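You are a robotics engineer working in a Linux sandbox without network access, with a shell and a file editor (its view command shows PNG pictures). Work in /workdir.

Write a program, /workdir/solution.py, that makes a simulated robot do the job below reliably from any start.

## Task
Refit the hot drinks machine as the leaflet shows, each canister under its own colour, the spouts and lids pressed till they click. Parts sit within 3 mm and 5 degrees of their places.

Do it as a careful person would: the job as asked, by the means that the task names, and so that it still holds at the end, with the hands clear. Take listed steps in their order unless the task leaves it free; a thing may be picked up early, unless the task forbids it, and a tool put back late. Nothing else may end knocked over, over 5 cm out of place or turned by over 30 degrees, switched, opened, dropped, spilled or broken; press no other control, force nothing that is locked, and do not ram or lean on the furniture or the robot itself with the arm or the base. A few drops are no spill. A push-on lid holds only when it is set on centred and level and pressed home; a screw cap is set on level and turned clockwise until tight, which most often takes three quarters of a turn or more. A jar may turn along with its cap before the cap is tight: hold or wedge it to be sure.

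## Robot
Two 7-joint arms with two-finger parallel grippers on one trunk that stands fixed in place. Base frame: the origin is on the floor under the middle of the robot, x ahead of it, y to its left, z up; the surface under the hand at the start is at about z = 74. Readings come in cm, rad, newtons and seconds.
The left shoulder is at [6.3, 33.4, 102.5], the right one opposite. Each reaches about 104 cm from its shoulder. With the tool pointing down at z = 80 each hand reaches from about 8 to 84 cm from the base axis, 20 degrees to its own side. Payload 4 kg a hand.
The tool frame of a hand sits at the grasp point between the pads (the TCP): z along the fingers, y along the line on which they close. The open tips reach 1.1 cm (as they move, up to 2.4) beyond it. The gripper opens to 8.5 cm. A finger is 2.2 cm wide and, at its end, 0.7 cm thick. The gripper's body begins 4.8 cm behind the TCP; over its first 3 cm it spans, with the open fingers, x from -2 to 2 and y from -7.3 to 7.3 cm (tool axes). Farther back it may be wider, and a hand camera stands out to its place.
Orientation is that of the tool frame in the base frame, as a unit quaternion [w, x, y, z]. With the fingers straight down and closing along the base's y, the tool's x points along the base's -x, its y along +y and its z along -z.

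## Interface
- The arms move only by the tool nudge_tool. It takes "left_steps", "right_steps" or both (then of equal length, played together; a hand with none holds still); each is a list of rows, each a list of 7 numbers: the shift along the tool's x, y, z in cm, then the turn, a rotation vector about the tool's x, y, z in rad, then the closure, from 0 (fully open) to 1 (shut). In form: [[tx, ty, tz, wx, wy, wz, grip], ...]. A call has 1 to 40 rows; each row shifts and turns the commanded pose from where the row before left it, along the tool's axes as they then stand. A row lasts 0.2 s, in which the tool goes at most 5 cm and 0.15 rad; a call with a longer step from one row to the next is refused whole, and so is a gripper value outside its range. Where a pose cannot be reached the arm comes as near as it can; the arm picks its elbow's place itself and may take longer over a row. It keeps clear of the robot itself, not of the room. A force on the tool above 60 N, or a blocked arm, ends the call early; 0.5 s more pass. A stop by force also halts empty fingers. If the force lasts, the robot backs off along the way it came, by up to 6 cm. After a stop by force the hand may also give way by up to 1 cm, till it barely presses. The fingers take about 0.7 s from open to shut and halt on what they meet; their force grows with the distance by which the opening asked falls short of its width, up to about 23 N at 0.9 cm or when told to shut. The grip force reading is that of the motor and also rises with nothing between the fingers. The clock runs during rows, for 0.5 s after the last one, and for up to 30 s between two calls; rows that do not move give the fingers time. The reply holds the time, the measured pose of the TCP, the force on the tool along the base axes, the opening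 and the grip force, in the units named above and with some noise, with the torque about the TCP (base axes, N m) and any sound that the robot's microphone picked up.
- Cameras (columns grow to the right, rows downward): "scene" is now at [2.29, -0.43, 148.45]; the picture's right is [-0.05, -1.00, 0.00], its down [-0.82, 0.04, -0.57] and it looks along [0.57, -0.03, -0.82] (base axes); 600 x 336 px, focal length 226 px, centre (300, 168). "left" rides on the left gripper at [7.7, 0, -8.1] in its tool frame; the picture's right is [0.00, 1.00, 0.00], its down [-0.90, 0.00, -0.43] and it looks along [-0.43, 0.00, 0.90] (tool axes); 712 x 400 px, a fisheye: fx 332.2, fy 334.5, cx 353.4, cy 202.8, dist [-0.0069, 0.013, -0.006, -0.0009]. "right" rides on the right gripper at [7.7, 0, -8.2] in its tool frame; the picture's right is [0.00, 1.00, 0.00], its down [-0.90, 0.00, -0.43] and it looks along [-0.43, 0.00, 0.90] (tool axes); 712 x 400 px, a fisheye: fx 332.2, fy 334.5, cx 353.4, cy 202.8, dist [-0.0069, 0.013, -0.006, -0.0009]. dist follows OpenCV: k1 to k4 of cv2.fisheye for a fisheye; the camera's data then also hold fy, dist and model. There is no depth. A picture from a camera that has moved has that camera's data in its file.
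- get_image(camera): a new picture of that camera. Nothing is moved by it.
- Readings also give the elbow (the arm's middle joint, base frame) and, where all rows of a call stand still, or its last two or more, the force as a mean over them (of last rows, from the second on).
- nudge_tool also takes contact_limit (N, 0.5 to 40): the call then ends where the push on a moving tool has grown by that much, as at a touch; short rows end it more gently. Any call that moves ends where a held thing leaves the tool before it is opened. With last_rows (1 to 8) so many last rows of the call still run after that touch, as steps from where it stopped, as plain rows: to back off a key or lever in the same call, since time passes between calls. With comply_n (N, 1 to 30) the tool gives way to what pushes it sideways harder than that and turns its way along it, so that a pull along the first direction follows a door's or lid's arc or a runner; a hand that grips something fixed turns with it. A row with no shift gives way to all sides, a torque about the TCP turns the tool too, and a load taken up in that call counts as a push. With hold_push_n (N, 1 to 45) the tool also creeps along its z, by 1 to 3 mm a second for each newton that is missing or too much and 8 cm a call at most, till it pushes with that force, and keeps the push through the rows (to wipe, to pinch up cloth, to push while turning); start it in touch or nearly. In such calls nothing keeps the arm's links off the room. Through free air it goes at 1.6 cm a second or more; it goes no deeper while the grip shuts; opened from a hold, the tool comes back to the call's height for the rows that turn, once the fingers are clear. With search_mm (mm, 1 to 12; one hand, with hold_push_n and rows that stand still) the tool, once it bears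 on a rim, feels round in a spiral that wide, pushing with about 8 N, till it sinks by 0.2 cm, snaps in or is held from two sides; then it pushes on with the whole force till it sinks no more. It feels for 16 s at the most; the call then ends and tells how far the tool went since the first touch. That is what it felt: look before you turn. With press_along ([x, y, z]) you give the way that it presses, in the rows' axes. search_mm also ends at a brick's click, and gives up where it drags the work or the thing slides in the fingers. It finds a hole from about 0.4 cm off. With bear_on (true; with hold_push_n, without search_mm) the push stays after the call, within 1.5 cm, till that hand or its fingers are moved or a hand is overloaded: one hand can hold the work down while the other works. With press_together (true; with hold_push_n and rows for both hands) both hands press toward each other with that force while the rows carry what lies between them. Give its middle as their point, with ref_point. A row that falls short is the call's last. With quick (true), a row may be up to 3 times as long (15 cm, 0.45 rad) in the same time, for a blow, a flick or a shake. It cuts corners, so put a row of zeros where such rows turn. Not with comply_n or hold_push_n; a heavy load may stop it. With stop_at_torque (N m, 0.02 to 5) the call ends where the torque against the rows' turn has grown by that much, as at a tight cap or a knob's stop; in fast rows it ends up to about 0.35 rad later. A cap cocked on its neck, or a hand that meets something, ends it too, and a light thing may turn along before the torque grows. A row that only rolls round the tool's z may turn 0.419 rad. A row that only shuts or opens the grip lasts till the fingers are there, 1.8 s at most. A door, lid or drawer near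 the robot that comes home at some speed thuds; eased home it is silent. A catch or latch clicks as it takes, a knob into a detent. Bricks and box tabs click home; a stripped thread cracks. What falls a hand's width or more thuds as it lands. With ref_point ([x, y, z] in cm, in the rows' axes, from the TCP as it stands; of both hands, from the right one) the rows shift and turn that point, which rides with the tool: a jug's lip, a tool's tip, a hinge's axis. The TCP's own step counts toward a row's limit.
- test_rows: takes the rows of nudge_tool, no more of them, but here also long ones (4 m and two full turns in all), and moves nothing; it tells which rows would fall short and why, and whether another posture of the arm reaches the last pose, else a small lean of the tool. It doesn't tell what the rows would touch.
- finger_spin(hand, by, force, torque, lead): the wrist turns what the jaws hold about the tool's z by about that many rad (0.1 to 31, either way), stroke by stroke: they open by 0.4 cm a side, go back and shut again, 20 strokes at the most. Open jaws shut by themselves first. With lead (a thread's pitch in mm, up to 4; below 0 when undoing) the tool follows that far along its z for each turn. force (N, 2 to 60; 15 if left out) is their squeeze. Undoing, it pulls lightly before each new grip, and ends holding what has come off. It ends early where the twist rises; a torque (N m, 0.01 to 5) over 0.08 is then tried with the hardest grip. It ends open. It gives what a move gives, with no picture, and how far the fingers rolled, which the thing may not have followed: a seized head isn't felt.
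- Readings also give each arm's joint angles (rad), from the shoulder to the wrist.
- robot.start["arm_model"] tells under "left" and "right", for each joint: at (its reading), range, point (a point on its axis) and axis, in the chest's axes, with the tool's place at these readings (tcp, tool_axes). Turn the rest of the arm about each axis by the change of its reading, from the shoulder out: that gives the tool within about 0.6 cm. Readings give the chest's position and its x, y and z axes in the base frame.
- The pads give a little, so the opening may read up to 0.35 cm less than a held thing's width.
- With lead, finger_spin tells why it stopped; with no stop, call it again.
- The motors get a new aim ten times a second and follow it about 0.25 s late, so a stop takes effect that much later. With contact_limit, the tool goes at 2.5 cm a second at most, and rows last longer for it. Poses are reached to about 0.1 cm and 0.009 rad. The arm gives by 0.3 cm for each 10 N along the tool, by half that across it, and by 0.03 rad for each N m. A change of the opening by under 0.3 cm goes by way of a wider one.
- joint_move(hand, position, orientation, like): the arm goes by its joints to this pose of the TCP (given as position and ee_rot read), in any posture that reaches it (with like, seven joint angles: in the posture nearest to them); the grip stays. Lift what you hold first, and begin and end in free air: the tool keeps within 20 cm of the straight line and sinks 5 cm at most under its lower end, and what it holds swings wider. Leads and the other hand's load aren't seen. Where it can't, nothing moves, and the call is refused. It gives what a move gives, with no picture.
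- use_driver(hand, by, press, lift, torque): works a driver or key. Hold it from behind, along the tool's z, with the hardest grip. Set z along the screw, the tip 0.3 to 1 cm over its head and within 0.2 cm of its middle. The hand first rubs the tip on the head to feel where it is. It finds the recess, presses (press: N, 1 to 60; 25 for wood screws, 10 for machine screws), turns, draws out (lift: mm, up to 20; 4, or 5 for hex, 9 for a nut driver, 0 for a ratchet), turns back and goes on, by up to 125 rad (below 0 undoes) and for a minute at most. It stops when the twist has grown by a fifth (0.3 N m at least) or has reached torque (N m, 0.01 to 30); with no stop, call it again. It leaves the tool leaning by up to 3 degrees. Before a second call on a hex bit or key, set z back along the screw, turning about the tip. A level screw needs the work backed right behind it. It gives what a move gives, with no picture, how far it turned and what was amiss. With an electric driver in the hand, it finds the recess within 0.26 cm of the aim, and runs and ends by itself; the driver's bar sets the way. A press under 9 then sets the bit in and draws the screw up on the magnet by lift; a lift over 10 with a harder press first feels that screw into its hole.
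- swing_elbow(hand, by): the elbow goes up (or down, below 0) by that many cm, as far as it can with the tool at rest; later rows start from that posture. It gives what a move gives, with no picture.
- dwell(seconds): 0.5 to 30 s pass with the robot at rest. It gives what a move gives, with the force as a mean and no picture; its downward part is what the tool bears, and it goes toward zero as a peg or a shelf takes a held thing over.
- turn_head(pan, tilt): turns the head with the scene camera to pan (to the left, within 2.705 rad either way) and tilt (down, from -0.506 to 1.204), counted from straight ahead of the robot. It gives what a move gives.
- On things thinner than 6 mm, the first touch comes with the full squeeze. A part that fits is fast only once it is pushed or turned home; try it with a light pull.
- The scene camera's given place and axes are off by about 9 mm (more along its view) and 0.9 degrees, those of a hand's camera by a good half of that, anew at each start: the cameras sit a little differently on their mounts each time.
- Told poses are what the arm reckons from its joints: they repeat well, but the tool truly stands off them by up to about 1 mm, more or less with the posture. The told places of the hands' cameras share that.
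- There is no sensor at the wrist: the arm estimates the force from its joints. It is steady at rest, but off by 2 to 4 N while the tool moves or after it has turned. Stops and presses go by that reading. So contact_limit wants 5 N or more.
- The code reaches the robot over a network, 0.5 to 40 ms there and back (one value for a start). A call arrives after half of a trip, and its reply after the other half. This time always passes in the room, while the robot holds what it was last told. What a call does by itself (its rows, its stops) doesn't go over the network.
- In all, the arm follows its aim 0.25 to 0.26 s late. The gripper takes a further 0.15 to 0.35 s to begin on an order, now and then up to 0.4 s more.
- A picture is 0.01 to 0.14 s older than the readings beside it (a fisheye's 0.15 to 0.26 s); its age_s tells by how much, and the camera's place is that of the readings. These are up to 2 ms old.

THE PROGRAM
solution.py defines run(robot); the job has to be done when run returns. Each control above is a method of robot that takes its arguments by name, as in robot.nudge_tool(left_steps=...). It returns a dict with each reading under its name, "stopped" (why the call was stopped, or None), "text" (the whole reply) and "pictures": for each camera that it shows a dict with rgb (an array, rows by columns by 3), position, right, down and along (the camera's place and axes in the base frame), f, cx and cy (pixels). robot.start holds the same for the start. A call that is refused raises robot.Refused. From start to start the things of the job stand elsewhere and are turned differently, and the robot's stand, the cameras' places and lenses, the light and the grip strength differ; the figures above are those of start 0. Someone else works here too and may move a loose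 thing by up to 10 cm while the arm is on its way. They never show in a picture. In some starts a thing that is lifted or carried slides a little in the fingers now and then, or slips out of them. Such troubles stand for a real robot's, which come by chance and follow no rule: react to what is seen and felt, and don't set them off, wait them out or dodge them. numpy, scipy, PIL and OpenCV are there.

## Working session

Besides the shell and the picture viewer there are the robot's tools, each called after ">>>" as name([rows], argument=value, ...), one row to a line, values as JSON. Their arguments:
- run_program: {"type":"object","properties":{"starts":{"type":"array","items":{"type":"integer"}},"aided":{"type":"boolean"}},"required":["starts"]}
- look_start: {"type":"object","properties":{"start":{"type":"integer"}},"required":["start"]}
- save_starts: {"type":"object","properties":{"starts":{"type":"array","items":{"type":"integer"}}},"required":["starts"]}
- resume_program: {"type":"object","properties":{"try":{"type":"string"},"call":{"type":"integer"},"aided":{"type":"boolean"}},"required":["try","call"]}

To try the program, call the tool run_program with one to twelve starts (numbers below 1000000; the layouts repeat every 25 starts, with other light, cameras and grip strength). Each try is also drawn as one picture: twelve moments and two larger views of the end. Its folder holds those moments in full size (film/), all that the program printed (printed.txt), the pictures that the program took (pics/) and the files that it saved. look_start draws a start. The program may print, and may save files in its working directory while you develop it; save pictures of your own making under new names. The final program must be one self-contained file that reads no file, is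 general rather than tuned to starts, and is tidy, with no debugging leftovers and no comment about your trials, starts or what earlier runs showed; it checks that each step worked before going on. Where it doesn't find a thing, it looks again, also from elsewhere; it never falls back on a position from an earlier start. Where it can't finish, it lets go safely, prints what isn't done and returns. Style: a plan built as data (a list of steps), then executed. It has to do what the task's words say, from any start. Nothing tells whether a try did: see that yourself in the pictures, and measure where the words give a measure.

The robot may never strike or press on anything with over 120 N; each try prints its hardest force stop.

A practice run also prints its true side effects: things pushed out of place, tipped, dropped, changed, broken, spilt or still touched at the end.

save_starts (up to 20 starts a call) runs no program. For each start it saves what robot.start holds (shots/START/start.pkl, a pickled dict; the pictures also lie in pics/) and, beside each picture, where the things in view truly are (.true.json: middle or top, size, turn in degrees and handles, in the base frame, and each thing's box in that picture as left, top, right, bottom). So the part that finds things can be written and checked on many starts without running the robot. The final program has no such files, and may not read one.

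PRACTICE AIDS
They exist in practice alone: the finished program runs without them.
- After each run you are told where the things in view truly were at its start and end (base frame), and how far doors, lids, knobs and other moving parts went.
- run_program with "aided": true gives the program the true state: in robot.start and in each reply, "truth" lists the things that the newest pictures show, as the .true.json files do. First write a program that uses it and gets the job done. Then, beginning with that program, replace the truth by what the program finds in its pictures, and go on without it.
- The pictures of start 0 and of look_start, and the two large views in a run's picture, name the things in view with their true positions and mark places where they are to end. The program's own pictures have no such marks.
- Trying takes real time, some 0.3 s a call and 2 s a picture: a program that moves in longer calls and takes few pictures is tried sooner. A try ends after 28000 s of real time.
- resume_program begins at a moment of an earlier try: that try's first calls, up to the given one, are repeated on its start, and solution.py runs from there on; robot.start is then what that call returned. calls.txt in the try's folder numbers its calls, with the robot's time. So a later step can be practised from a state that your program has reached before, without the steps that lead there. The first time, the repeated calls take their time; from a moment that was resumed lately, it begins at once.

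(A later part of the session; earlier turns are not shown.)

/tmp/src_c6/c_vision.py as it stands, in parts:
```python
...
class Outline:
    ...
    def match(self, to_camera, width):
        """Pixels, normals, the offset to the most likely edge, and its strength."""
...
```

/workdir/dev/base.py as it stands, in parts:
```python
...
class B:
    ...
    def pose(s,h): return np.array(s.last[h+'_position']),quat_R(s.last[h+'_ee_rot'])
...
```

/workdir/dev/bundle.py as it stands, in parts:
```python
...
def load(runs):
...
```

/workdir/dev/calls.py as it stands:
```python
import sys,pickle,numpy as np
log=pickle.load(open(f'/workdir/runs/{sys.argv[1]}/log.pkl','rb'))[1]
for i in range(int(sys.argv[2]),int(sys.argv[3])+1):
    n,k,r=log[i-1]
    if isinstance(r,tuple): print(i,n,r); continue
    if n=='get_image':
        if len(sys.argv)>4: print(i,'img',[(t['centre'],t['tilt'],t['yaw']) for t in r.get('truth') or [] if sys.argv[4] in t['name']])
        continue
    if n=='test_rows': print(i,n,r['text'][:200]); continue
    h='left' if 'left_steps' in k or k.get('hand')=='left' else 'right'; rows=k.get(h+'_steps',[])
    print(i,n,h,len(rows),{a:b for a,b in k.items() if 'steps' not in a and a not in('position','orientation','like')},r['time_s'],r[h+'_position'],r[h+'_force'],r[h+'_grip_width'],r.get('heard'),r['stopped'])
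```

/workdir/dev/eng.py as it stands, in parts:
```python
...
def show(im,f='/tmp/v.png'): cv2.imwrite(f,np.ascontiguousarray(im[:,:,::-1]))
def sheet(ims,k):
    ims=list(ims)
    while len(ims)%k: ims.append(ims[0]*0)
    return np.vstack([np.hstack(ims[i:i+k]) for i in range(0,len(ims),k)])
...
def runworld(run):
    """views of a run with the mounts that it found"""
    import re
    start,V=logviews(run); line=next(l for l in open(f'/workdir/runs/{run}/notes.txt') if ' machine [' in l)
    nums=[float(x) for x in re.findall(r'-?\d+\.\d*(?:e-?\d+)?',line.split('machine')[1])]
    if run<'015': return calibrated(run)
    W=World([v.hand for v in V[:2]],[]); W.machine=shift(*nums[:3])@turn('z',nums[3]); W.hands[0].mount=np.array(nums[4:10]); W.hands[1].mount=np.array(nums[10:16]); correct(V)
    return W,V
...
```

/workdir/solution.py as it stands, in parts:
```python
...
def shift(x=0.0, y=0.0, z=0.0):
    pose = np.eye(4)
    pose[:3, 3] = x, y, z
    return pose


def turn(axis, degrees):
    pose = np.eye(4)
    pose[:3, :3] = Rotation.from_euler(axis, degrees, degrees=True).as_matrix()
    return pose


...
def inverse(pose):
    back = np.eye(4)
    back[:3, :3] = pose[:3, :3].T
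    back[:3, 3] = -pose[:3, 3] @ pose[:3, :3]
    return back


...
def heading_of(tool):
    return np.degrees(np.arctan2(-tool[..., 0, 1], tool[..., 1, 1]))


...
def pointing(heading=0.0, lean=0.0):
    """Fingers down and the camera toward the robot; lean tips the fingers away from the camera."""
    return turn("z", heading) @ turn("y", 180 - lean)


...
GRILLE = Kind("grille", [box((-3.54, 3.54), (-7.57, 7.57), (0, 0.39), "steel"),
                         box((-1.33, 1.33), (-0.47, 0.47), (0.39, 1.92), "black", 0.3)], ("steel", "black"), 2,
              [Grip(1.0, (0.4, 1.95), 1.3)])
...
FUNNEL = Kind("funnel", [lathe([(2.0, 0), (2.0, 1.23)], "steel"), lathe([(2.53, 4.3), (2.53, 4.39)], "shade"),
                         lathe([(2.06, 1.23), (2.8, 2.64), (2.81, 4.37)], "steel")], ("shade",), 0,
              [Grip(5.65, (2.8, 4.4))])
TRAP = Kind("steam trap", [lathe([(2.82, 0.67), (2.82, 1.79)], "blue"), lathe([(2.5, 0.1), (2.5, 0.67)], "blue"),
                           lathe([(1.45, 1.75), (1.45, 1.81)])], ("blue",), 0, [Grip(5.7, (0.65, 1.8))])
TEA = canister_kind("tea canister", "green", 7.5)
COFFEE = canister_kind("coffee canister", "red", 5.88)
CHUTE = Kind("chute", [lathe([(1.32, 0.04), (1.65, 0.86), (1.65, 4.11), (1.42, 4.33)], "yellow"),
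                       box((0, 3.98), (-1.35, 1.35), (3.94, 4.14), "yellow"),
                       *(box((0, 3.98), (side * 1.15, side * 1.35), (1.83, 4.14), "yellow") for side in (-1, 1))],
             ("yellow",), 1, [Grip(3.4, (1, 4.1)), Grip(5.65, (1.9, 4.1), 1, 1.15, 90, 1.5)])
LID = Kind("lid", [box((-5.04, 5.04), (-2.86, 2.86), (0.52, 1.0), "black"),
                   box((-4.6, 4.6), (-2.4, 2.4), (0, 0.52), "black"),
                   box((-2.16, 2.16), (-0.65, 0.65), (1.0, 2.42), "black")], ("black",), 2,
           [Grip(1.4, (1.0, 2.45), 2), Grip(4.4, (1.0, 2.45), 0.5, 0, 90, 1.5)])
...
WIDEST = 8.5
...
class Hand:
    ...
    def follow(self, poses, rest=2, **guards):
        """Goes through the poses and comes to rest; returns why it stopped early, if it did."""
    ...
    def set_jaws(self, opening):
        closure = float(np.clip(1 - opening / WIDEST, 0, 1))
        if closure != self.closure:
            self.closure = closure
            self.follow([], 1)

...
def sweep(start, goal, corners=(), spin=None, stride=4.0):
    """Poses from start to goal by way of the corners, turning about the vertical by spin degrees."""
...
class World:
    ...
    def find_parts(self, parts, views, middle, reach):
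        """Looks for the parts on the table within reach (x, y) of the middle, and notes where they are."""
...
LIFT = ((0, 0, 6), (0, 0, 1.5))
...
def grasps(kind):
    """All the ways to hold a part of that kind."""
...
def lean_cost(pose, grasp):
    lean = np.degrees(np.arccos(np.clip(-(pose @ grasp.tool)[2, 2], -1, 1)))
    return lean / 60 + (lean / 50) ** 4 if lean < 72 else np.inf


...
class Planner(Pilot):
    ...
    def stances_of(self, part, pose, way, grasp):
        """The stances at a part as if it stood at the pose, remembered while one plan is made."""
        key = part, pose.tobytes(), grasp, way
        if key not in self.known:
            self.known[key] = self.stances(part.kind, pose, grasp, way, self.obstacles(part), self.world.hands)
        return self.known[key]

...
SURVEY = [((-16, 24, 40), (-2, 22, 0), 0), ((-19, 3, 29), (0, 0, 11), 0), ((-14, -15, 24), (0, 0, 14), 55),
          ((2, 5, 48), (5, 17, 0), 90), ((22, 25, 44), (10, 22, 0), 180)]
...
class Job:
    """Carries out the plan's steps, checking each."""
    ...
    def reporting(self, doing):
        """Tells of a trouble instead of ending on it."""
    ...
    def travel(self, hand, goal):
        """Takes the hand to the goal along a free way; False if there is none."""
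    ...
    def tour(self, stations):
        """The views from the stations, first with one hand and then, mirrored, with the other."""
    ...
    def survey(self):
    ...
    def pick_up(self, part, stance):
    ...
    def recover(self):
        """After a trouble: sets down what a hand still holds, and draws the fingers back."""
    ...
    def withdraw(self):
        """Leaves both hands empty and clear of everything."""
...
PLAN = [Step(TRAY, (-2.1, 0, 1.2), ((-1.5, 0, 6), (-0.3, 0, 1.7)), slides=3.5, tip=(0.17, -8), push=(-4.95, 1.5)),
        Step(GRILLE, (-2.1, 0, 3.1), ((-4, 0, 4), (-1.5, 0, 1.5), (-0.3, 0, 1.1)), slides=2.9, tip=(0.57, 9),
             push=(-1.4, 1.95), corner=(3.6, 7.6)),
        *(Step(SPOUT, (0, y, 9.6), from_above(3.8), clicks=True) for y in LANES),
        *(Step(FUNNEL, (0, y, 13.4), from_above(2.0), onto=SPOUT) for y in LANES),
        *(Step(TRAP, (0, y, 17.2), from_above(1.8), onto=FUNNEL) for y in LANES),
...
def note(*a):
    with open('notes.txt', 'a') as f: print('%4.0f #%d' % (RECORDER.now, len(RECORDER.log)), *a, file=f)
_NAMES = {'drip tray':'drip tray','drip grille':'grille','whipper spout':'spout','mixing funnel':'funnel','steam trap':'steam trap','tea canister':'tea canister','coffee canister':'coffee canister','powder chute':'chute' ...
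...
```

```bash
cd /workdir; dev/py calls.py 015_start39 232 246 "tea can"; echo; dev/py calls.py 015_start39 276 286 "tea can"; echo; dev/py calls.py 015_start42 278 292 "tea can"; echo;  dev/py calls.py 015_start42 142 156 "spout"
```

```text
232 img [([72.3, 17.8, 79.2], 0, 105.0)]
233 nudge_tool left 1 {} 499.7 [73.53, 18.18, 84.08] [0.9, 3.1, 1.3] 5.6 None None
234 img [([72.3, 17.8, 79.2], 0, 105.0)]
235 nudge_tool left 14 {'contact_limit': 12} 503.1 [73.47, 18.16, 90.0] [-0.6, -0.8, -2.4] 5.6 None None
236 test_rows every row is in reach
237 nudge_tool left 30 {} 505.9 [50.84, 18.18, 96.47] [-0.6, -3.0, 2.4] 0.0 None stopped in row 10 (left hand): the held thing left the tool; the commanded pose is now the measured one
238 nudge_tool left 2 {} 506.9 [51.05, 18.23, 96.31] [0.5, -2.4, 0.2] 0.0 None None
239 nudge_tool left 2 {} 507.8 [51.04, 18.23, 96.31] [0.3, -2.4, 0.2] 0.0 None None
240 nudge_tool left 1 {} 509.2 [51.06, 18.23, 96.32] [-0.1, -0.8, 0.4] 7.1 None None
241 nudge_tool left 8 {} 511.4 [50.97, 18.18, 103.33] [0.0, -1.6, 0.2] 7.1 None None
242 img [([68.3, 17.0, 79.2], 0, 107.0)]
243 test_rows every row is in reach
244 nudge_tool left 22 {} 518.8 [48.54, 24.01, 105.96] [0.3, 1.5, -2.7] 7.1 None None
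245 img [([68.3, 17.0, 79.2], 0, 107.0)]
246 joint_move left 0 {'hand': 'left'} 521.3 [48.59, 24.0, 105.95] [-1.5, 0.1, -1.9] 7.1 None None

276 img [([53.5, -25.0, 79.2], 0, 150.0)]
277 nudge_tool right 1 {} 614.1 [52.94, -26.15, 84.04] [0.2, -0.1, 0.9] 5.6 None None
278 img [([53.6, -25.0, 79.2], 0, 150.0)]
279 nudge_tool right 14 {'contact_limit': 12} 618.3 [52.95, -26.1, 90.07] [-1.1, 0.6, -0.7] 0.0 None stopped in row 14 (right hand): the held thing left the tool; the commanded pose is now the measured one
280 nudge_tool right 2 {} 619.2 [52.95, -26.1, 90.06] [-1.1, 1.0, -1.3] 0.0 None None
281 nudge_tool right 2 {} 620.1 [52.95, -26.1, 90.06] [-0.8, 1.2, -1.0] 0.0 None None
282 nudge_tool right 1 {} 621.6 [52.95, -26.1, 90.06] [-1.0, 0.7, -0.6] 7.07 None None
283 nudge_tool right 8 {} 623.8 [54.31, -23.61, 96.47] [-0.6, 0.2, 0.2] 7.07 None None
284 img [([50.0, -24.0, 76.8], 90, -161.0)]
285 test_rows every row is in reach
286 nudge_tool right 17 {} 631.0 [28.08, -66.0, 109.95] [1.2, 1.1, -1.0] 7.07 None None

278 nudge_tool left 17 {} 586.2 [42.87, -15.99, 90.98] [-2.3, -1.0, 0.1] 7.65 None None
279 img [([42.2, -17.1, 79.2], 0, -30.0)]
280 nudge_tool left 17 {'contact_limit': 7} 590.4 [42.88, -16.05, 83.89] [1.0, -0.6, 0.1] 7.65 None None
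281 img [([42.2, -17.1, 79.2], 0, -30.0)]
282 nudge_tool left 1 {} 592.4 [42.88, -16.06, 83.93] [1.0, -0.4, 0.0] 5.6 None None
283 img [([42.2, -17.1, 79.3], 0, -30.0)]
284 nudge_tool left 14 {'contact_limit': 12} 595.8 [42.92, -16.02, 89.93] [0.7, -0.8, -3.5] 5.6 None None
285 test_rows every row is in reach
286 nudge_tool left 40 {} 597.9 [44.3, -13.05, 98.55] [0.9, -0.3, -0.6] 0.0 thud stopped in row 8 (left hand): the held thing left the tool; the commanded pose is now the measured one
287 nudge_tool left 2 {} 598.8 [44.24, -13.09, 98.52] [1.0, -0.5, -0.8] 0.0 None None
288 nudge_tool left 2 {} 599.8 [44.24, -13.09, 98.53] [1.0, -0.4, -0.8] 0.0 None None
289 nudge_tool left 1 {} 601.3 [44.24, -13.09, 98.52] [1.0, -0.6, -0.9] 7.17 None None
290 nudge_tool left 8 {} 603.4 [44.21, -13.04, 105.49] [1.0, -1.3, -1.6] 7.17 None None
291 img [([31.4, -13.0, 76.8], 90, -15.0)]
292 test_rows every row is in reach

142 img [([46.8, 14.4, 85.9], 0, 51.0), ([63.1, -11.1, 75.6], 90, -175.0), ([67.2, -10.8, 75.7], 0, -95.0)]
143 nudge_tool right 1 {} 289.5 [62.88, -9.38, 77.21] [0.8, -0.3, 1.2] 3.17 None None
144 img [([46.8, 14.4, 85.9], 0, 51.0), ([63.0, -11.1, 75.6], 90, -175.0), ([67.2, -10.8, 75.7], 0, -95.0)]
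145 nudge_tool right 14 {'contact_limit': 12} 292.9 [62.87, -9.39, 83.25] [0.4, -0.8, -0.7] 3.17 None None
146 joint_move right 0 {'hand': 'right'} 295.0 [62.87, -9.5, 83.15] [-0.8, -1.6, -0.3] 3.17 None None
147 test_rows every row is in reach
148 nudge_tool right 21 {} 299.0 [53.89, -13.97, 90.28] [-1.0, 0.5, -2.4] 0.0 thud stopped in row 17 (right hand): the held thing left the tool; the commanded pose is now the measured one
149 nudge_tool right 2 {} 299.9 [53.93, -13.9, 90.49] [-1.9, 0.4, -0.8] 0.0 None None
150 nudge_tool right 2 {} 300.9 [53.93, -13.9, 90.49] [-1.4, 0.8, -0.8] 0.0 None None
151 nudge_tool right 1 {} 302.2 [53.93, -13.9, 90.5] [-1.4, 0.5, -0.5] 4.77 None None
152 nudge_tool right 8 {} 304.3 [53.89, -13.83, 97.58] [-0.9, 0.6, -1.4] 4.77 None None
153 img [([46.8, 14.4, 85.9], 0, 51.0), ([58.1, -15.2, 75.6], 90, -105.0), ([67.2, -10.8, 75.7], 0, -95.0)]
154 test_rows every row is in reach
155 nudge_tool right 18 {} 310.1 [28.0, -66.04, 109.9] [-0.8, -0.2, -0.1] 4.77 None None
156 joint_move left 0 {'hand': 'left'} 312.8 [27.86, 65.96, 109.89] [0.4, 0.2, -1.8] 5.25 None None
```

```bash
cd /workdir; dev/py calls.py 015_start34 78 90 "grille"; echo; dev/py calls.py 015_start34 160 176 "spout"; echo; dev/py calls.py 015_start37 324 340 "lid"; grep -h "left the tool" runs/01[345]*/notes.txt | grep TROUBLE | wc -l;  grep -l "left the tool" runs/01[2345]*/notes.txt
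```

```text
78 nudge_tool left 17 {'contact_limit': 7} 163.8 [43.69, -8.83, 77.21] [1.2, -0.4, 2.8] 2.96 None None
79 img [([44.5, -9.0, 75.0], 0, -97.0)]
80 nudge_tool left 1 {} 164.9 [43.69, -8.84, 77.22] [1.6, -0.2, 2.4] 1.0 None None
81 img [([44.5, -8.9, 75.0], 0, -97.0)]
82 nudge_tool left 14 {'contact_limit': 12} 168.5 [43.68, -8.83, 83.26] [-0.6, 2.2, -1.5] 0.0 None stopped in row 14 (left hand): the held thing left the tool; the commanded pose is now the measured one
83 nudge_tool left 2 {} 169.4 [43.68, -8.83, 83.27] [-0.7, 1.8, -1.1] 0.0 None None
84 nudge_tool left 2 {} 170.3 [43.68, -8.83, 83.27] [-1.2, 1.5, -0.7] 0.0 None None
85 nudge_tool left 1 {} 171.4 [43.68, -8.83, 83.27] [-0.9, 1.8, -0.4] 2.48 None None
86 nudge_tool left 8 {} 173.6 [40.9, -8.48, 89.68] [-0.9, 1.9, -1.4] 2.48 None None
87 img [([44.6, -9.0, 75.0], 0, -97.0)]
88 nudge_tool left 1 {} 175.2 [40.9, -8.48, 89.66] [-0.7, 2.3, -0.8] 3.0 None None
89 test_rows every row is in reach
90 nudge_tool left 5 {} 176.8 [40.95, -8.45, 83.69] [0.8, 0.0, -1.6] 3.0 None None

160 test_rows every row is in reach
161 nudge_tool right 4 {} 346.4 [37.32, -3.0, 81.02] [1.1, -0.3, 0.5] 5.28 None None
162 img [([41.7, -10.5, 75.6], 90, 30.0), ([56.8, -5.6, 85.9], 0, 176.0), ([69.5, -30.1, 75.7], 0, -90.0)]
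163 nudge_tool right 18 {'contact_limit': 7} 350.8 [40.11, -7.91, 76.78] [-0.2, 0.2, 1.5] 5.28 None None
164 img [([41.7, -10.5, 75.6], 90, 30.0), ([56.8, -5.6, 85.9], 0, 176.0), ([69.5, -30.1, 75.7], 0, -90.0)]
165 nudge_tool right 1 {} 352.6 [40.11, -7.89, 76.81] [0.4, 0.8, 2.0] 3.2 None None
166 img [([41.6, -10.6, 75.6], 90, 29.0), ([56.8, -5.6, 85.9], 0, 176.0), ([69.5, -30.1, 75.7], 0, -90.0)]
167 nudge_tool right 14 {'contact_limit': 12} 356.0 [40.13, -7.81, 82.75] [-0.9, -1.8, -2.0] 3.2 None None
168 test_rows every row is in reach
169 nudge_tool right 40 {} 360.6 [45.24, -9.8, 96.96] [-0.8, 1.9, -1.0] 0.0 thud, thud stopped in row 20 (right hand): the held thing left the tool; the commanded pose is now the measured one
170 nudge_tool right 2 {} 361.6 [45.22, -9.79, 96.95] [-1.0, 1.3, -0.9] 0.0 None None
171 nudge_tool right 2 {} 362.5 [45.23, -9.79, 96.95] [-1.2, 1.0, -1.1] 0.0 None None
172 nudge_tool right 1 {} 363.8 [45.22, -9.79, 96.95] [-1.4, 1.0, -0.9] 4.72 None None
173 nudge_tool right 8 {} 365.9 [42.58, -10.36, 103.43] [-1.2, 1.4, -0.2] 4.72 None None
174 img [([40.5, -15.3, 2.3], 180, 142.0), ([56.8, -5.6, 85.9], 0, 176.0), ([69.5, -30.1, 75.7], 0, -90.0)]
175 test_rows every row is in reach
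176 nudge_tool right 19 {} 374.3 [27.97, -65.97, 110.01] [-1.6, 2.4, 0.7] 4.72 None None

324 nudge_tool left 18 {'contact_limit': 7} 607.0 [59.99, 26.16, 77.83] [0.8, 0.2, -0.1] 3.43 None None
325 img [([51.8, 9.3, 75.2], 0, 85.0), ([59.5, 25.9, 75.2], 0, -56.0)]
326 nudge_tool left 1 {} 608.3 [59.98, 26.17, 77.84] [1.2, 0.0, -0.2] 1.39 None None
327 img [([51.8, 9.3, 75.2], 0, 85.0), ([59.5, 25.9, 75.3], 0, -57.0)]
328 nudge_tool left 14 {'contact_limit': 12} 611.7 [59.98, 26.18, 83.81] [-0.7, 0.2, -0.3] 1.39 None None
329 test_rows every row is in reach
330 nudge_tool left 27 {} 614.9 [51.09, 21.13, 113.19] [-0.1, 0.4, -1.7] 0.0 thud stopped in row 14 (left hand): the held thing left the tool; the commanded pose is now the measured one
331 nudge_tool left 2 {} 615.8 [51.11, 21.22, 113.17] [0.6, -0.4, -3.0] 0.0 None None
332 nudge_tool left 2 {} 616.7 [51.11, 21.22, 113.17] [0.1, -0.9, -2.4] 0.0 None None
333 nudge_tool left 1 {} 618.0 [51.11, 21.22, 113.17] [0.6, -1.2, -2.5] 2.88 None None
334 nudge_tool left 8 {} 620.1 [51.01, 23.17, 119.92] [0.5, 1.0, -0.9] 2.88 None None
335 img [([51.8, 9.3, 75.2], 0, 85.0), ([50.3, 25.4, 75.2], 0, -33.0)]
336 nudge_tool left 1 {} 622.4 [51.0, 23.17, 119.91] [0.3, -0.4, -2.0] 3.41 None None
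337 test_rows every row is in reach
338 nudge_tool left 22 {} 628.7 [49.05, 23.25, 84.64] [1.8, 0.2, 0.1] 3.41 None None
339 img [([51.8, 9.3, 75.2], 0, 85.0), ([50.3, 25.4, 75.2], 0, -33.0)]
340 nudge_tool left 17 {'contact_limit': 7} 632.7 [50.12, 24.94, 77.87] [-0.8, -0.3, 0.4] 3.41 None None
8
runs/014_start25/notes.txt
runs/015_start34/notes.txt
runs/015_start37/notes.txt
runs/015_start39/notes.txt
runs/015_start42/notes.txt
```

```bash
cd /workdir; cat > dev/t.py <<'E'
import pickle,glob,re,numpy as np
for d in sorted(glob.glob('/workdir/runs/015*')):
    log=pickle.load(open(d+'/log.pkl','rb'))[1]; out=[]
    for l in open(d+'/notes.txt'):
        m=re.match(r' *\d+ #(\d+) grip (\w+) ([a-z ]+) ',l)
        if m:
            r=log[int(m[1])-1][2]; h=m[2]
            if 'canister' in m[3] or m[3] in('spout','lid'): out.append(f"{m[3][:3]}{r[h+'_grip_width']:.1f}:{r[h+'_grip_force']:.0f}")
    print(d[-7:],*out)
E
dev/py t.py; python3 -c "import mujoco" 2>&1 | tail -1; ls runs/015_start34 runs/015_start34/film; cat dev/eng.py | head -70
```

```text
start26 spo3.2:24 spo3.2:24 spo3.2:24 tea0.2:19 tea5.6:24 cof0.2:19 cof5.6:24 lid1.4:24 lid1.4:24
start27 spo3.2:33 spo3.2:34 tea0.2:29 cof5.6:33 lid1.4:34 lid1.4:34
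start34 spo3.2:22 spo3.2:21 spo3.2:22
start35 spo3.2:24 spo3.2:24 tea0.2:19 tea5.6:24 cof0.2:19 cof5.6:24 lid1.4:23 lid1.4:24
start36 spo3.2:23 spo3.2:23 spo3.2:23 tea0.2:18 cof5.6:23 cof5.6:23 lid1.4:23 lid1.4:22 lid1.4:23
start37 spo3.2:33 spo3.2:33 spo3.2:33 tea5.6:32 cof5.6:33 lid1.4:33 lid1.4:33 lid1.4:33
start38 spo3.2:45 spo3.2:45 tea0.2:40 cof5.6:44 lid1.4:45 lid1.4:45
start39 spo3.2:23 spo3.1:23 tea5.6:23 tea0.2:18 tea5.6:22
start40 spo3.1:44 spo3.1:45 tea0.2:40 tea5.6:44 cof5.6:44 cof5.6:44 lid1.4:44 lid1.4:45
start42 spo3.2:38 spo3.2:39 spo3.2:39 tea0.3:34 tea5.6:39
start46 spo3.2:39 spo3.2:39 tea5.6:39 tea5.6:38 cof5.6:38 lid1.4:39 lid1.4:39
start69 spo3.2:31 spo3.2:32 tea0.2:27 cof5.6:32 lid1.4:32 lid1.4:32
runs/015_start34:
calls.txt
film
film.png
log.pkl
notes.txt
pics
printed.txt
solution.py
worlds.pkl

runs/015_start34/film:
00_0s.png
01_17s.png
02_45s.png
03_88s.png
04_120s.png
05_148s.png
06_192s.png
07_229s.png
08_305s.png
09_361s.png
10_462s.png
11_525s.png
import glob,pickle,json,sys
for _f in sorted(glob.glob('/workdir/src/[a-z]_*.py')): exec(compile(open(_f).read(),_f,'exec'))
from base import quat_R
def note(*a): print(*a)
def truth(*a): return ''
def show(im,f='/tmp/v.png'): cv2.imwrite(f,np.ascontiguousarray(im[:,:,::-1]))
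def sheet(ims,k):
    ims=list(ims)
    while len(ims)%k: ims.append(ims[0]*0)
    return np.vstack([np.hstack(ims[i:i+k]) for i in range(0,len(ims),k)])
def oldviews(run,X=None):
    out=[]
    for n,h,r in pickle.load(open(f'/workdir/runs/{run}/shots.pkl','rb')):
        v=View(r['pictures'][h],h,np.eye(4),8.53); v.name=n
        CT=np.eye(4); CT[:3,:3]=np.array([[0,-0.9028,-0.43],[1,0,0],[0,-0.43,0.9028]]); CT[:3,3]=(7.69,0.04,-8.15) if h=='right' else (7.69,-0.07,-8.1)
        v.tool=v.told@inverse(CT)
        if X: v.pose=v.told@twist(X[h])
        out.append(v)
    return out
def draw(view,items,k=2,crop=None,gamma=0.7,width=1.5):
    """items: (outline, pose)"""
    im=(255*(view.rgb/255.)**gamma).astype(np.uint8)
    im=cv2.resize(im,None,fx=k,fy=k,interpolation=cv2.INTER_CUBIC); allp=[]
    for o,pose in items:
        if not len(o.points): continue
        px,n,off,st=o.match(inverse(view.pose)@pose,width); allp.append(px)
        for p,f,s in zip(px,off,st):
            cv2.circle(im,tuple(int(v) for v in np.round(((p+.5)*k-.5)*4)),5,(0,255,0) if s>0 and abs(f)<1 else (255,0,0),-1,cv2.LINE_AA,2)
    if crop:
        P=np.concatenate(allp)*k if allp else np.array([[300.,200],[400,300]])*k
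        c=(P.min(0)+P.max(0))/2; h=max((P.max(0)-P.min(0)).max()*0.62,30)
        M=np.array([[crop/2/h,0,crop/2-c[0]*crop/2/h],[0,crop/2/h,crop/2-c[1]*crop/2/h]])
        im=cv2.warpAffine(im,M,(crop,crop),flags=cv2.INTER_AREA)
    return im[::-1,::-1]
def pose_of(d,h):
    P=shift(*d[h+'_position']); P[:3,:3]=quat_R(d[h+'_ee_rot']); return P
def startviews(s):
    d=pickle.load(open(f'/workdir/shots/{s}/start.pkl','rb'))
    return [View(d['pictures'][h],h,pose_of(d,h),d[h+'_grip_width']) for h in HANDS]
np.set_printoptions(suppress=True, linewidth=200, precision=3)
def unpack(r):
    if not isinstance(r, dict) or not r.get('pictures'): return r
    return {**r, 'pictures': {c: {**p, 'rgb': cv2.imdecode(p['rgb'],1)} for c, p in r['pictures'].items()}}
def loadlog(run):
    run=f'/workdir/runs/{run}'
    start,log=pickle.load(open(run+'/log.pkl','rb'))
    return unpack(start),[(n,k,unpack(r)) for n,k,r in log]
class Replay:
    class Refused(Exception): pass
    def __init__(s,run): s.start,s.log=loadlog(run); s.i=0
    def __getattr__(s,name):
        def call(**k):
            n,kk,r=s.log[s.i]; s.i+=1
            assert n==name,(s.i,n,name)
            if isinstance(r,tuple): raise s.Refused(r[1])
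            return r
        return call
class Kin:
    """kinematic stand-in for the robot: no pictures but those of the start"""
    class Refused(Exception): pass
    def __init__(s,start):
        s.start=start; s.state={k:v for k,v in start.items() if k!='pictures'}; s.A={h:Arm(start,h) for h in HANDS}; s.rowcount=0; s.trace=[]
        s.P={h:pose_of(start,h) for h in HANDS}
    def put(s,h,P,q):
        s.P[h]=P; s.state={**s.state,h+'_position':list(P[:3,3]),h+'_ee_rot':list(np.roll(Rotation.from_matrix(P[:3,:3]).as_quat(),1)),h+'_joint angles':list(q),'stopped':None}
    def nudge_tool(s,**k):
        for h in HANDS:
            if h+'_steps' not in k: continue
            P=s.P[h]; q=np.array(s.state[h+'_joint angles'])
            for r in k[h+'_steps']:
```

View /workdir/runs/015_start34/film.png

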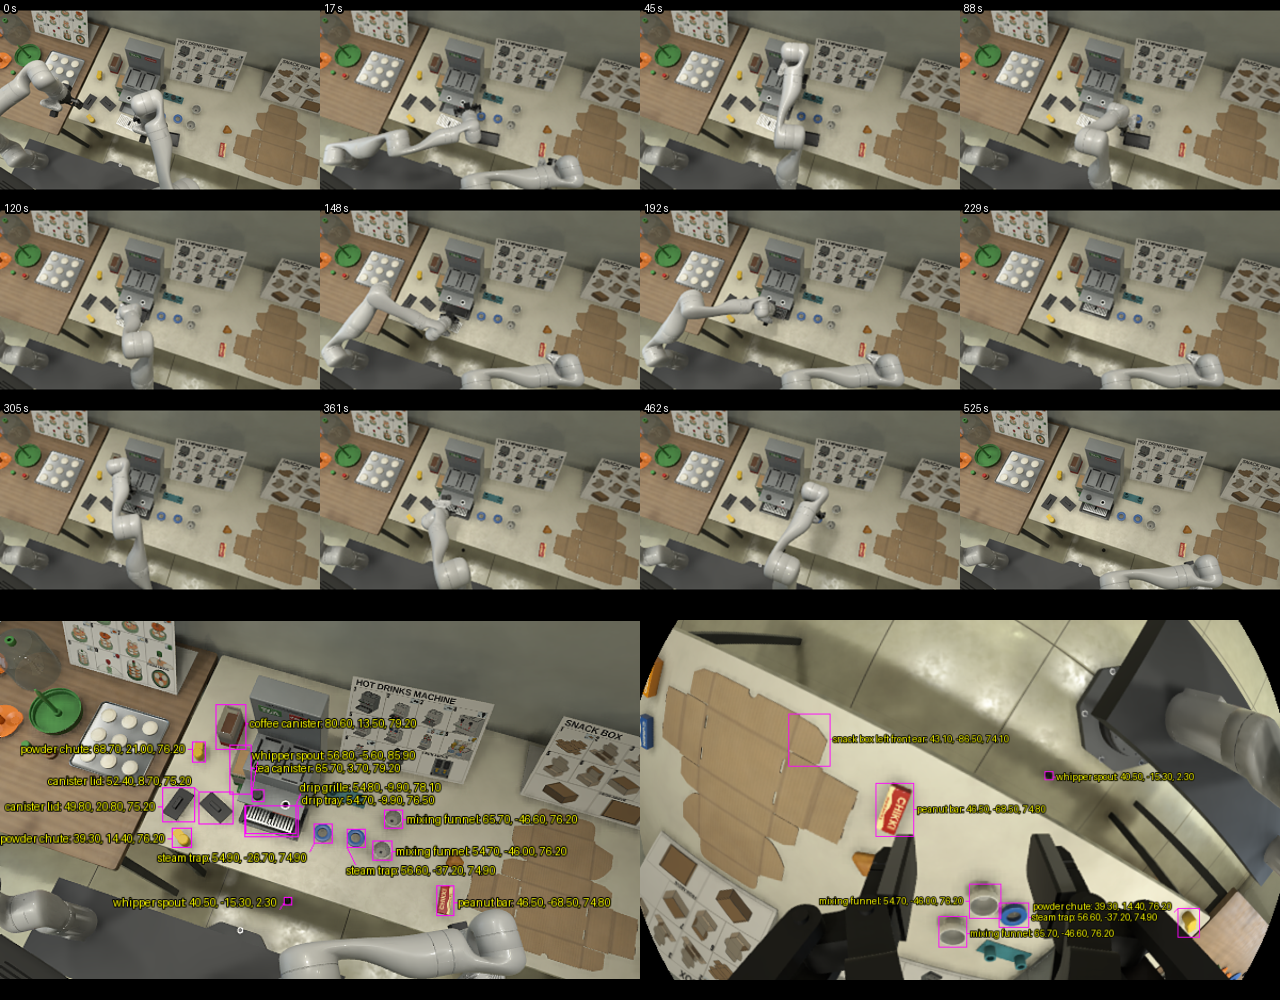

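```bash
cd /workdir; dev/py calls.py 015_start27 43 57 "tray" | grep -v test_rows | cut -c1-170; grep -E "#(4[3-9]|5[0-9]) " runs/015_start27/notes.txt | grep -vE "travel|posture" | cut -c1-170; echo; dev/py calls.py 015_start34 38 46 "tray" | grep -v test_rows| cut -c1-170;  grep -E "#(3[8-9]|4[0-7]) " runs/015_start34/notes.txt | grep -vE "travel|posture|found" | cut -c1-170
```

```text
44 nudge_tool right 17 {} 94.7 [31.6, -8.42, 83.99] [0.8, 1.6, 0.7] 2.28 None None
45 img [([27.7, -8.5, 75.3], 0, -87.0)]
46 nudge_tool right 16 {'contact_limit': 7} 98.3 [31.55, -8.54, 78.42] [-0.6, -3.0, 0.2] 2.28 None stopped in row 14 (right hand): the force on the tool changed by as muc
47 nudge_tool right 1 {} 99.2 [31.54, -8.55, 78.41] [-1.3, -2.5, -1.8] 3.48 None None
48 nudge_tool right 8 {} 101.3 [31.5, -8.5, 85.42] [-0.9, -0.2, -0.1] 3.48 None None
49 nudge_tool right 1 {} 105.2 [31.49, -8.51, 85.41] [-1.0, -0.2, -0.1] 2.28 None None
51 nudge_tool right 28 {} 111.4 [31.48, -8.49, 84.14] [-1.8, -1.0, 0.4] 2.28 None None
52 img [([25.4, -14.6, 75.3], 0, -87.0)]
53 joint_move right 0 {'hand': 'right'} 115.4 [31.51, -8.48, 84.17] [-2.2, 0.2, 0.1] 2.28 None None
55 nudge_tool right 20 {} 120.0 [27.96, -66.05, 109.84] [-2.1, 0.1, -0.1] 2.28 None None
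57 nudge_tool left 21 {} 124.9 [33.56, 38.97, 105.93] [0.0, -0.2, -0.7] 8.53 None None
  95 #45 observe drip tray 0.85 194 [-0.07 -0.19  0.    0.    0.   -0.  ] ERR -0.09 -0.14 0.06 yaw -1 tilt 0
  98 #46 TROUBLE the fingers met something at the drip tray
 101 #48 move drip tray right True 2.1 -87/0 89/0 0.3 2.3 2.3
 111 #52 observe drip tray 0.0 166 [0. 0. 0. 0. 0. 0.] ERR 2.21 5.96 0.06 yaw -1 tilt 0
 111 #52 moved? drip tray 0.0 166 [27.6 -8.6 74.1] False
 111 #52 TROUBLE the drip tray has been moved

38 nudge_tool right 21 {} 72.7 [38.98, -35.44, 84.98] [0.8, -1.1, -0.4] 2.36 None None
39 img [([42.7, -33.8, 75.3], 0, -83.0)]
40 nudge_tool right 17 {'contact_limit': 7} 76.4 [39.02, -34.56, 78.83] [0.6, 1.3, 1.1] 2.36 None stopped in row 15 (right hand): the force on the tool changed by as much
42 nudge_tool right 35 {} 87.5 [46.34, -32.05, 84.9] [-0.1, 0.0, 0.7] 2.36 None None
43 img [([43.3, -40.5, 75.3], 0, -83.0)]
45 nudge_tool right 33 {} 98.4 [39.55, -42.05, 84.84] [0.4, 1.1, 0.5] 2.36 None None
46 img [([43.3, -40.5, 75.3], 0, -83.0)]
  73 #39 observe drip tray 0.87 151 [ 0.02  0.04  0.    0.    0.   -0.  ] ERR 0.04 0.06 -0.00 yaw -0 tilt 0
  76 #40 TROUBLE the fingers met something at the drip tray
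  76 #40 move drip tray right True 2.6 96/-8 -90/-8 0.3 2.3 2.3
  88 #43 observe drip tray 0.48 151 [-0.3  -0.33  0.    0.    0.    0.  ] ERR -0.81 6.39 -0.00 yaw -0 tilt 0
  88 #43 moved? drip tray 0.48 151 [ 42.7 -33.7  74. ] True
  88 #43 TROUBLE the drip tray has been moved
  88 #43 move drip tray right True 2.6 -83/-8 -90/-8 0.3 2.3 2.3
  98 #46 observe drip tray 0.86 151 [ 0.08 -0.03  0.    0.    0.   -0.  ] ERR 0.02 0.05 -0.00 yaw -0 tilt 0
```

```bash
cd /workdir; grep -E "#(10[0-9]|11[0-9]|17[0-9]|18[0-2]) " runs/015_start69/notes.txt | grep -vE "travel|posture|register|load|aim" | cut -c1-170; echo; grep -E "#(11[7-9]|12[0-9]|13[0-3]) " runs/015_start26/notes.txt | grep -vE "travel|posture|register|load|aim" | cut -c1-170; grep -h "review lid" runs/015_start{27,35,40,26}/notes.txt | cut -c1-200
```

```text
 227 #102 observe grille 0.95 124 [-0.06 -0.01  0.    0.    0.   -0.  ] ERR -0.03 -0.07 0.02 yaw 1 tilt 0
 231 #104 close 0.33 109 [-0.73  0.11  0.    0.    0.   -0.03] ERR -6.36 2.13 0.02 yaw -2 tilt 0
 231 #104 TROUBLE the grille has been moved
 235 #106 move grille left True 1.7 1/24 0/15 1.0 3.0 3.0
 241 #111 observe grille 0.33 124 [-0.64 -0.17  0.    0.    0.   -0.03] ERR -6.26 1.85 0.02 yaw -2 tilt 0
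 241 #111 moved? grille 0.33 124 [39.7 -4.4 74. ] False
 241 #111 TROUBLE the grille has been moved
 251 #117 found grille [45.24 -6.44 74.02] 2 1.0 0.8 4
 251 #117 move grille left True 1.7 2/24 0/15 1.0 3.0 3.0
 367 #171 inspect spout 34 level 0.86 [-0.02 -0.01  0.    0.    0.    0.  ] free 0.86 [-0.03 -0.01  0.07  0.   -0.01  0.  ] ERR 0.05 0.02 0.02 yaw 0 tilt 0
 367 #171 move spout right False 1.6 -90/-8 0/-8 3.2 5.2 5.2
 387 #174 observe spout 0.33 4 [-0.01 -0.04  0.    0.    0.    0.  ] ERR 0.03 -0.01 0.02 yaw 0 tilt 0
 387 #174 moved? spout 0.33 4 [ 54.9 -11.7  74. ] False
 387 #174 TROUBLE the spout has been moved

 257 #119 observe spout 0.76 34 [-0.04 -0.    0.    0.    0.    0.  ] ERR -0.03 -0.01 0.05 yaw 0 tilt 0
 261 #121 close 0.0 42 [0. 0. 0. 0. 0. 0.] ERR -7.63 6.39 0.05 yaw 0 tilt 180
 261 #121 TROUBLE the spout has been moved
 264 #123 move spout right True 0.4 15/0 0/0 3.2 5.2 5.2
 282 #128 observe spout 0.0 34 [0. 0. 0. 0. 0. 0.] ERR -7.63 6.39 0.05 yaw 0 tilt 180
 282 #128 found spout [ 52.99 -44.85  78.65] 180 -1.0 0.33 4
 282 #128 moved? spout 0.0 34 [ 45.4 -38.5  74. ] True
 282 #128 TROUBLE the spout has been moved
 282 #128 move spout right True 2.0 75/24 0/24 3.2 5.2 5.2
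 294 #132 observe spout 0.67 46 [-0.02  0.03  0.    0.    0.    0.  ] ERR 0.02 0.04 0.05 yaw 0 tilt 0
 754 #376 review lid 55 level 0.44 [ 0.04  0.37  0.    0.    0.   -0.01] free 0.69 [ 0.03  0.54 -0.08  0.02  0.02 -0.  ] ERR 0.02 0.44 -0.07 yaw 1 tilt 0
 754 #376 review lid 55 level 0.44 [ 0.05 -0.1   0.    0.    0.    0.01] free 0.64 [ 0.11  0.06 -0.04  0.01  0.02  0.  ] ERR 0.09 -0.02 -0.03 yaw 1 tilt 0
 762 #378 review lid 78 level 0.35 [ 0.03  0.06  0.25 -0.01  0.01 -0.01] free 0.81 [ 0.06 -0.2  -0.05  0.    0.02 -0.02] ERR 0.14 -0.29 -0.11 yaw -1 tilt 0
 762 #378 review lid 75 level 0.46 [-0.05  0.18  0.    0.    0.   -0.02] free 0.79 [-0.03  0.47 -0.08  0.02  0.03 -0.02] ERR 0.06 0.46 -0.14 yaw -0 tilt 0
 781 #384 review lid 77 level 0.61 [ 0.12 -0.16  0.    0.    0.   -0.  ] free 0.65 [ 0.11  0.05 -0.23  0.05  0.07 -0.  ] ERR 0.17 -0.11 0.00 yaw -0 tilt 0
 781 #384 review lid 78 level 0.52 [ 0.07  0.15  0.01  0.    0.   -0.01] free 0.72 [ 0.08 -0.01 -0.23 -0.04  0.07 -0.01] ERR 0.20 -0.01 -0.24 yaw -0 tilt 0
 959 #432 review lid 50 level 0.58 [-0.06  0.17  0.01  0.    0.   -0.01] free 0.62 [-0.07  0.37 -0.11 -0.02  0.04 -0.  ] ERR 0.01 0.21 0.00 yaw -0 tilt 0
 959 #432 review lid 33 level 0.58 [-0.01 -0.23  0.    0.    0.    0.01] free 0.68 [-0.01 -0.21 -0.01  0.01  0.02  0.  ] ERR 0.07 -0.09 -0.00 yaw 0 tilt 0
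```

```bash
cd /workdir; sed -n 70,120p dev/eng.py | grep -vE "^\s+(s\.|for r|P=|q=|if h)" | cut -c1-260; cat > dev/t.py <<'E'
from eng import *
ims=[]
for run,calls in (('015_start39',(284,)),('015_start42',(291,))):
    W,V=runworld(run)
    for c in calls:
        v=min(V,key=lambda v:abs(v.call-c)); ims.append((255*(v.rgb/255.)**.7).astype(np.uint8)[::-1,::-1].copy())
show(sheet(ims,2))
E
dev/py t.py
```

```text
                assert np.linalg.norm(r[:3])<=5 and np.linalg.norm(r[3:6])<=.15,r
                if not ok: print('KIN short',h,np.round(q,2))
        return s.state
    def test_rows(s,**k): return {'text':'every row is in reach'}
    def joint_move(s,hand,position,orientation,like):
    def get_image(s,camera): return s.start
class FakeHand:
    camera=Hand.camera
    def __init__(s,n): s.name=n; s.mount=np.zeros(6)
def correct(V):
    for v in V: v.pose=v.tool@v.hand.camera
def logviews(run):
    start,log=loadlog(run); last=start; H={h:FakeHand(h) for h in HANDS}
    def view(r,h):
        H[h].pose,H[h].opening=pose_of(last,h),last[h+'_grip_width']; p=r['pictures'][h]
        if r is start: H[h].told=inverse(H[h].pose)@placed(p['position'],[p[a] for a in('right','down','along')])
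        v=View(p,H[h]); v.truth=r.get('truth'); v.call=0; v.joints=last[h+'_joint angles']; return v
    V=[view(start,h) for h in HANDS]
    for i,(n,k,r) in enumerate(log):
        if isinstance(r,tuple): continue
        if n=='get_image': V.append(view(r,k['camera'])); V[-1].call=i+1
        elif 'left_position' in r: last=r
    return start,V
def calibrated(run,n=12):
    start,V=logviews(run); W=World([v.hand for v in V[:2]],[HOLDER]+[s.kind for s in PLAN]); any(W.find_machine(v) for v in V[:2])
    import io,contextlib
    with contextlib.redirect_stdout(io.StringIO()):
        for v in V[:n]: correct([v]); W.calibrate(v)
    correct(V); return W,V
RUNS=['011_start%d'%s for s in (2,4,5,7,8,9,17,18,20,22)]+['010_start1']
def surveyed(run):
    start,V=logviews(run); W=World([FakeHand(h) for h in HANDS],[HOLDER,TRAY,GRILLE,TEA,COFFEE]+[SPOUT,FUNNEL,TRAP,CHUTE,LID]*2); W.machine,m=pickle.load(open(f'/workdir/dev/cal_{run}.pkl','rb'))
    for h,x in zip(W.hands,m): h.mount=x
    W.correct(V); return W,V
def truths(V):
    T={}
    for v in V:
        for t in v.truth or []:
            if 'size' in t: T[(t['name'],tuple(t['centre']))]=t
    return list(T.values())
KINDOF={'drip tray':TRAY,'drip grille':GRILLE,'whipper spout':SPOUT,'mixing funnel':FUNNEL,'steam trap':TRAP,'tea canister':TEA,'coffee canister':COFFEE,'powder chute':CHUTE,'canister lid':LID,'spout holder':HOLDER}
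def truepose(t):
    k=KINDOF[t['name']]; c=t['centre']; P=shift(c[0],c[1],t['foot_top_z'][0])@turn('z',t['yaw']+90)
    if k in (TEA,COFFEE): P=P@shift(1.35)
    if k is CHUTE: P=P@shift(-1.2)
    if k is SPOUT and t['tilt']>45: P=shift(*c)@turn('z',t['yaw'])@turn('x' if t['tilt']<135 else 'y',t['tilt'])@shift(0,0,-2.3)
    return k,P
```

View /tmp/v.png

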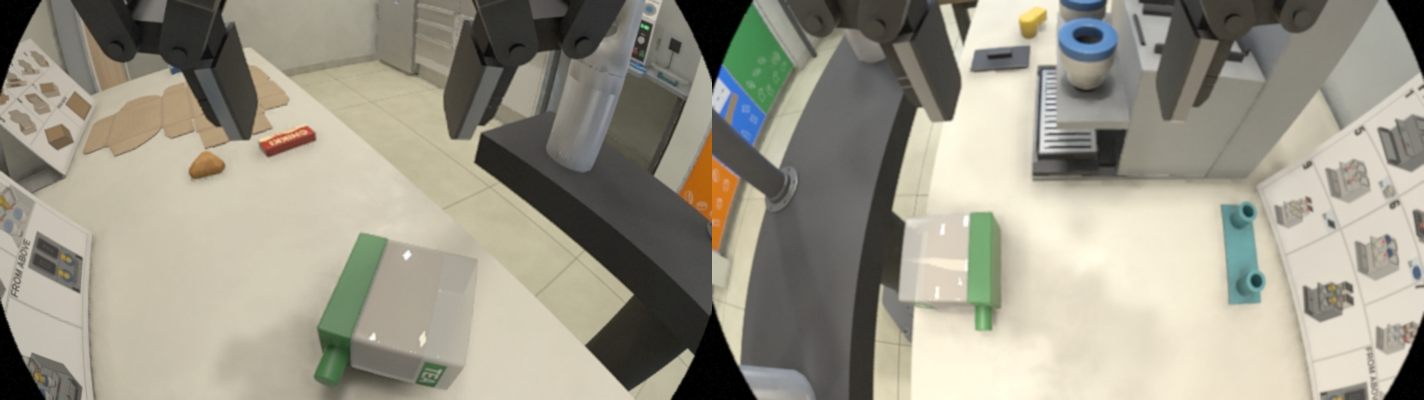

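```bash
cd /workdir; cat build.py; cat > dev/drop.py <<'E'

# ---- practice harness: drops parts
def _run(robot):
    job = Job(robot, PLAN); job.survey(); world, planner = job.world, job.planner
    rng = np.random.default_rng(int(abs(robot.start['left_position'][0] * 1000 + robot.start['right_position'][1] * 77)))
    for part in sorted([p for p in world.parts if p.kind in (CHUTE, FUNNEL, TRAP, LID, TEA, COFFEE, GRILLE)], key=lambda p: p.kind in (TEA, COFFEE)):
        with job.reporting('drop'):
            if part.pose is None: continue
            planner.known = {}
            G = [g for g in grasps(part.kind) if g.cost < 0.7 and lean_cost(part.pose, g) < 0.7]; rng.shuffle(G)
            st = next((s for g in G[:12] for s in planner.stances_of(part, part.pose, LIFT, g).values()), None)
            if st is None: continue
            hand = st.hand; src = part.pose; job.pick_up(part, st)
            high, tilt = rng.uniform(2, 12), rng.choice([-1, 1]) * rng.uniform(5, 45)
            goal = shift(0, 0, high) @ hand.pose @ turn('y', tilt)
            if not job.travel(hand, goal):
                goal = shift(0, 0, high) @ hand.pose @ turn('y', -tilt)
                if not job.travel(hand, goal): hand.follow(sweep(hand.pose, shift(0, 0, high) @ hand.pose)); tilt = 0
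            held = hand.pose @ inverse(hand.grasp.tool)
            hand.set_jaws(WIDEST); hand.load = None; hand.follow([], 6)
            job.travel(hand, shift(*hand.pose[:2, 3], world.table + 22) @ pointing(heading_of(hand.pose)))
            view = hand.view()
            T = [t for t in RECORDER.truth if _NAMES.get(t['name']) == part.kind.name]
            t = min(T, key=lambda t: np.linalg.norm(t['centre'][:2] - src[:2, 3]), default=None)
            note('DROP', part.kind.name, 'height %.0f tilt %.0f' % (held[2, 3] - world.table, tilt), t and (np.round(t['centre'] - src[:3, 3], 2), t['tilt'], t['yaw']))
            world.find_parts([part], [view], src[:3, 3], (18, 18))
            continue
        job.recover()
    note('TOUR')
    list(job.tour(SURVEY))
    job.withdraw()
E
python3 build.py; cat dev/drop.py >> solution.py; python3 -m py_compile solution.py && echo ok
```

```text
import glob,sys,re
final=len(sys.argv)>1 and sys.argv[1]=='final'
text='\n\n'.join(open(f).read().rstrip('\n')+'\n' for f in sorted(glob.glob('/workdir/src/[a-z]_*.py')))
if final: text=''.join(l for l in text.splitlines(True) if not l.rstrip().endswith('# dev'))
else: text+=open('/workdir/dev/rec.py').read()
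open('/workdir/solution.py','w').write(text); compile(text,'solution.py','exec'); print(len(text.splitlines()),'lines')
1899 lines
ok
```

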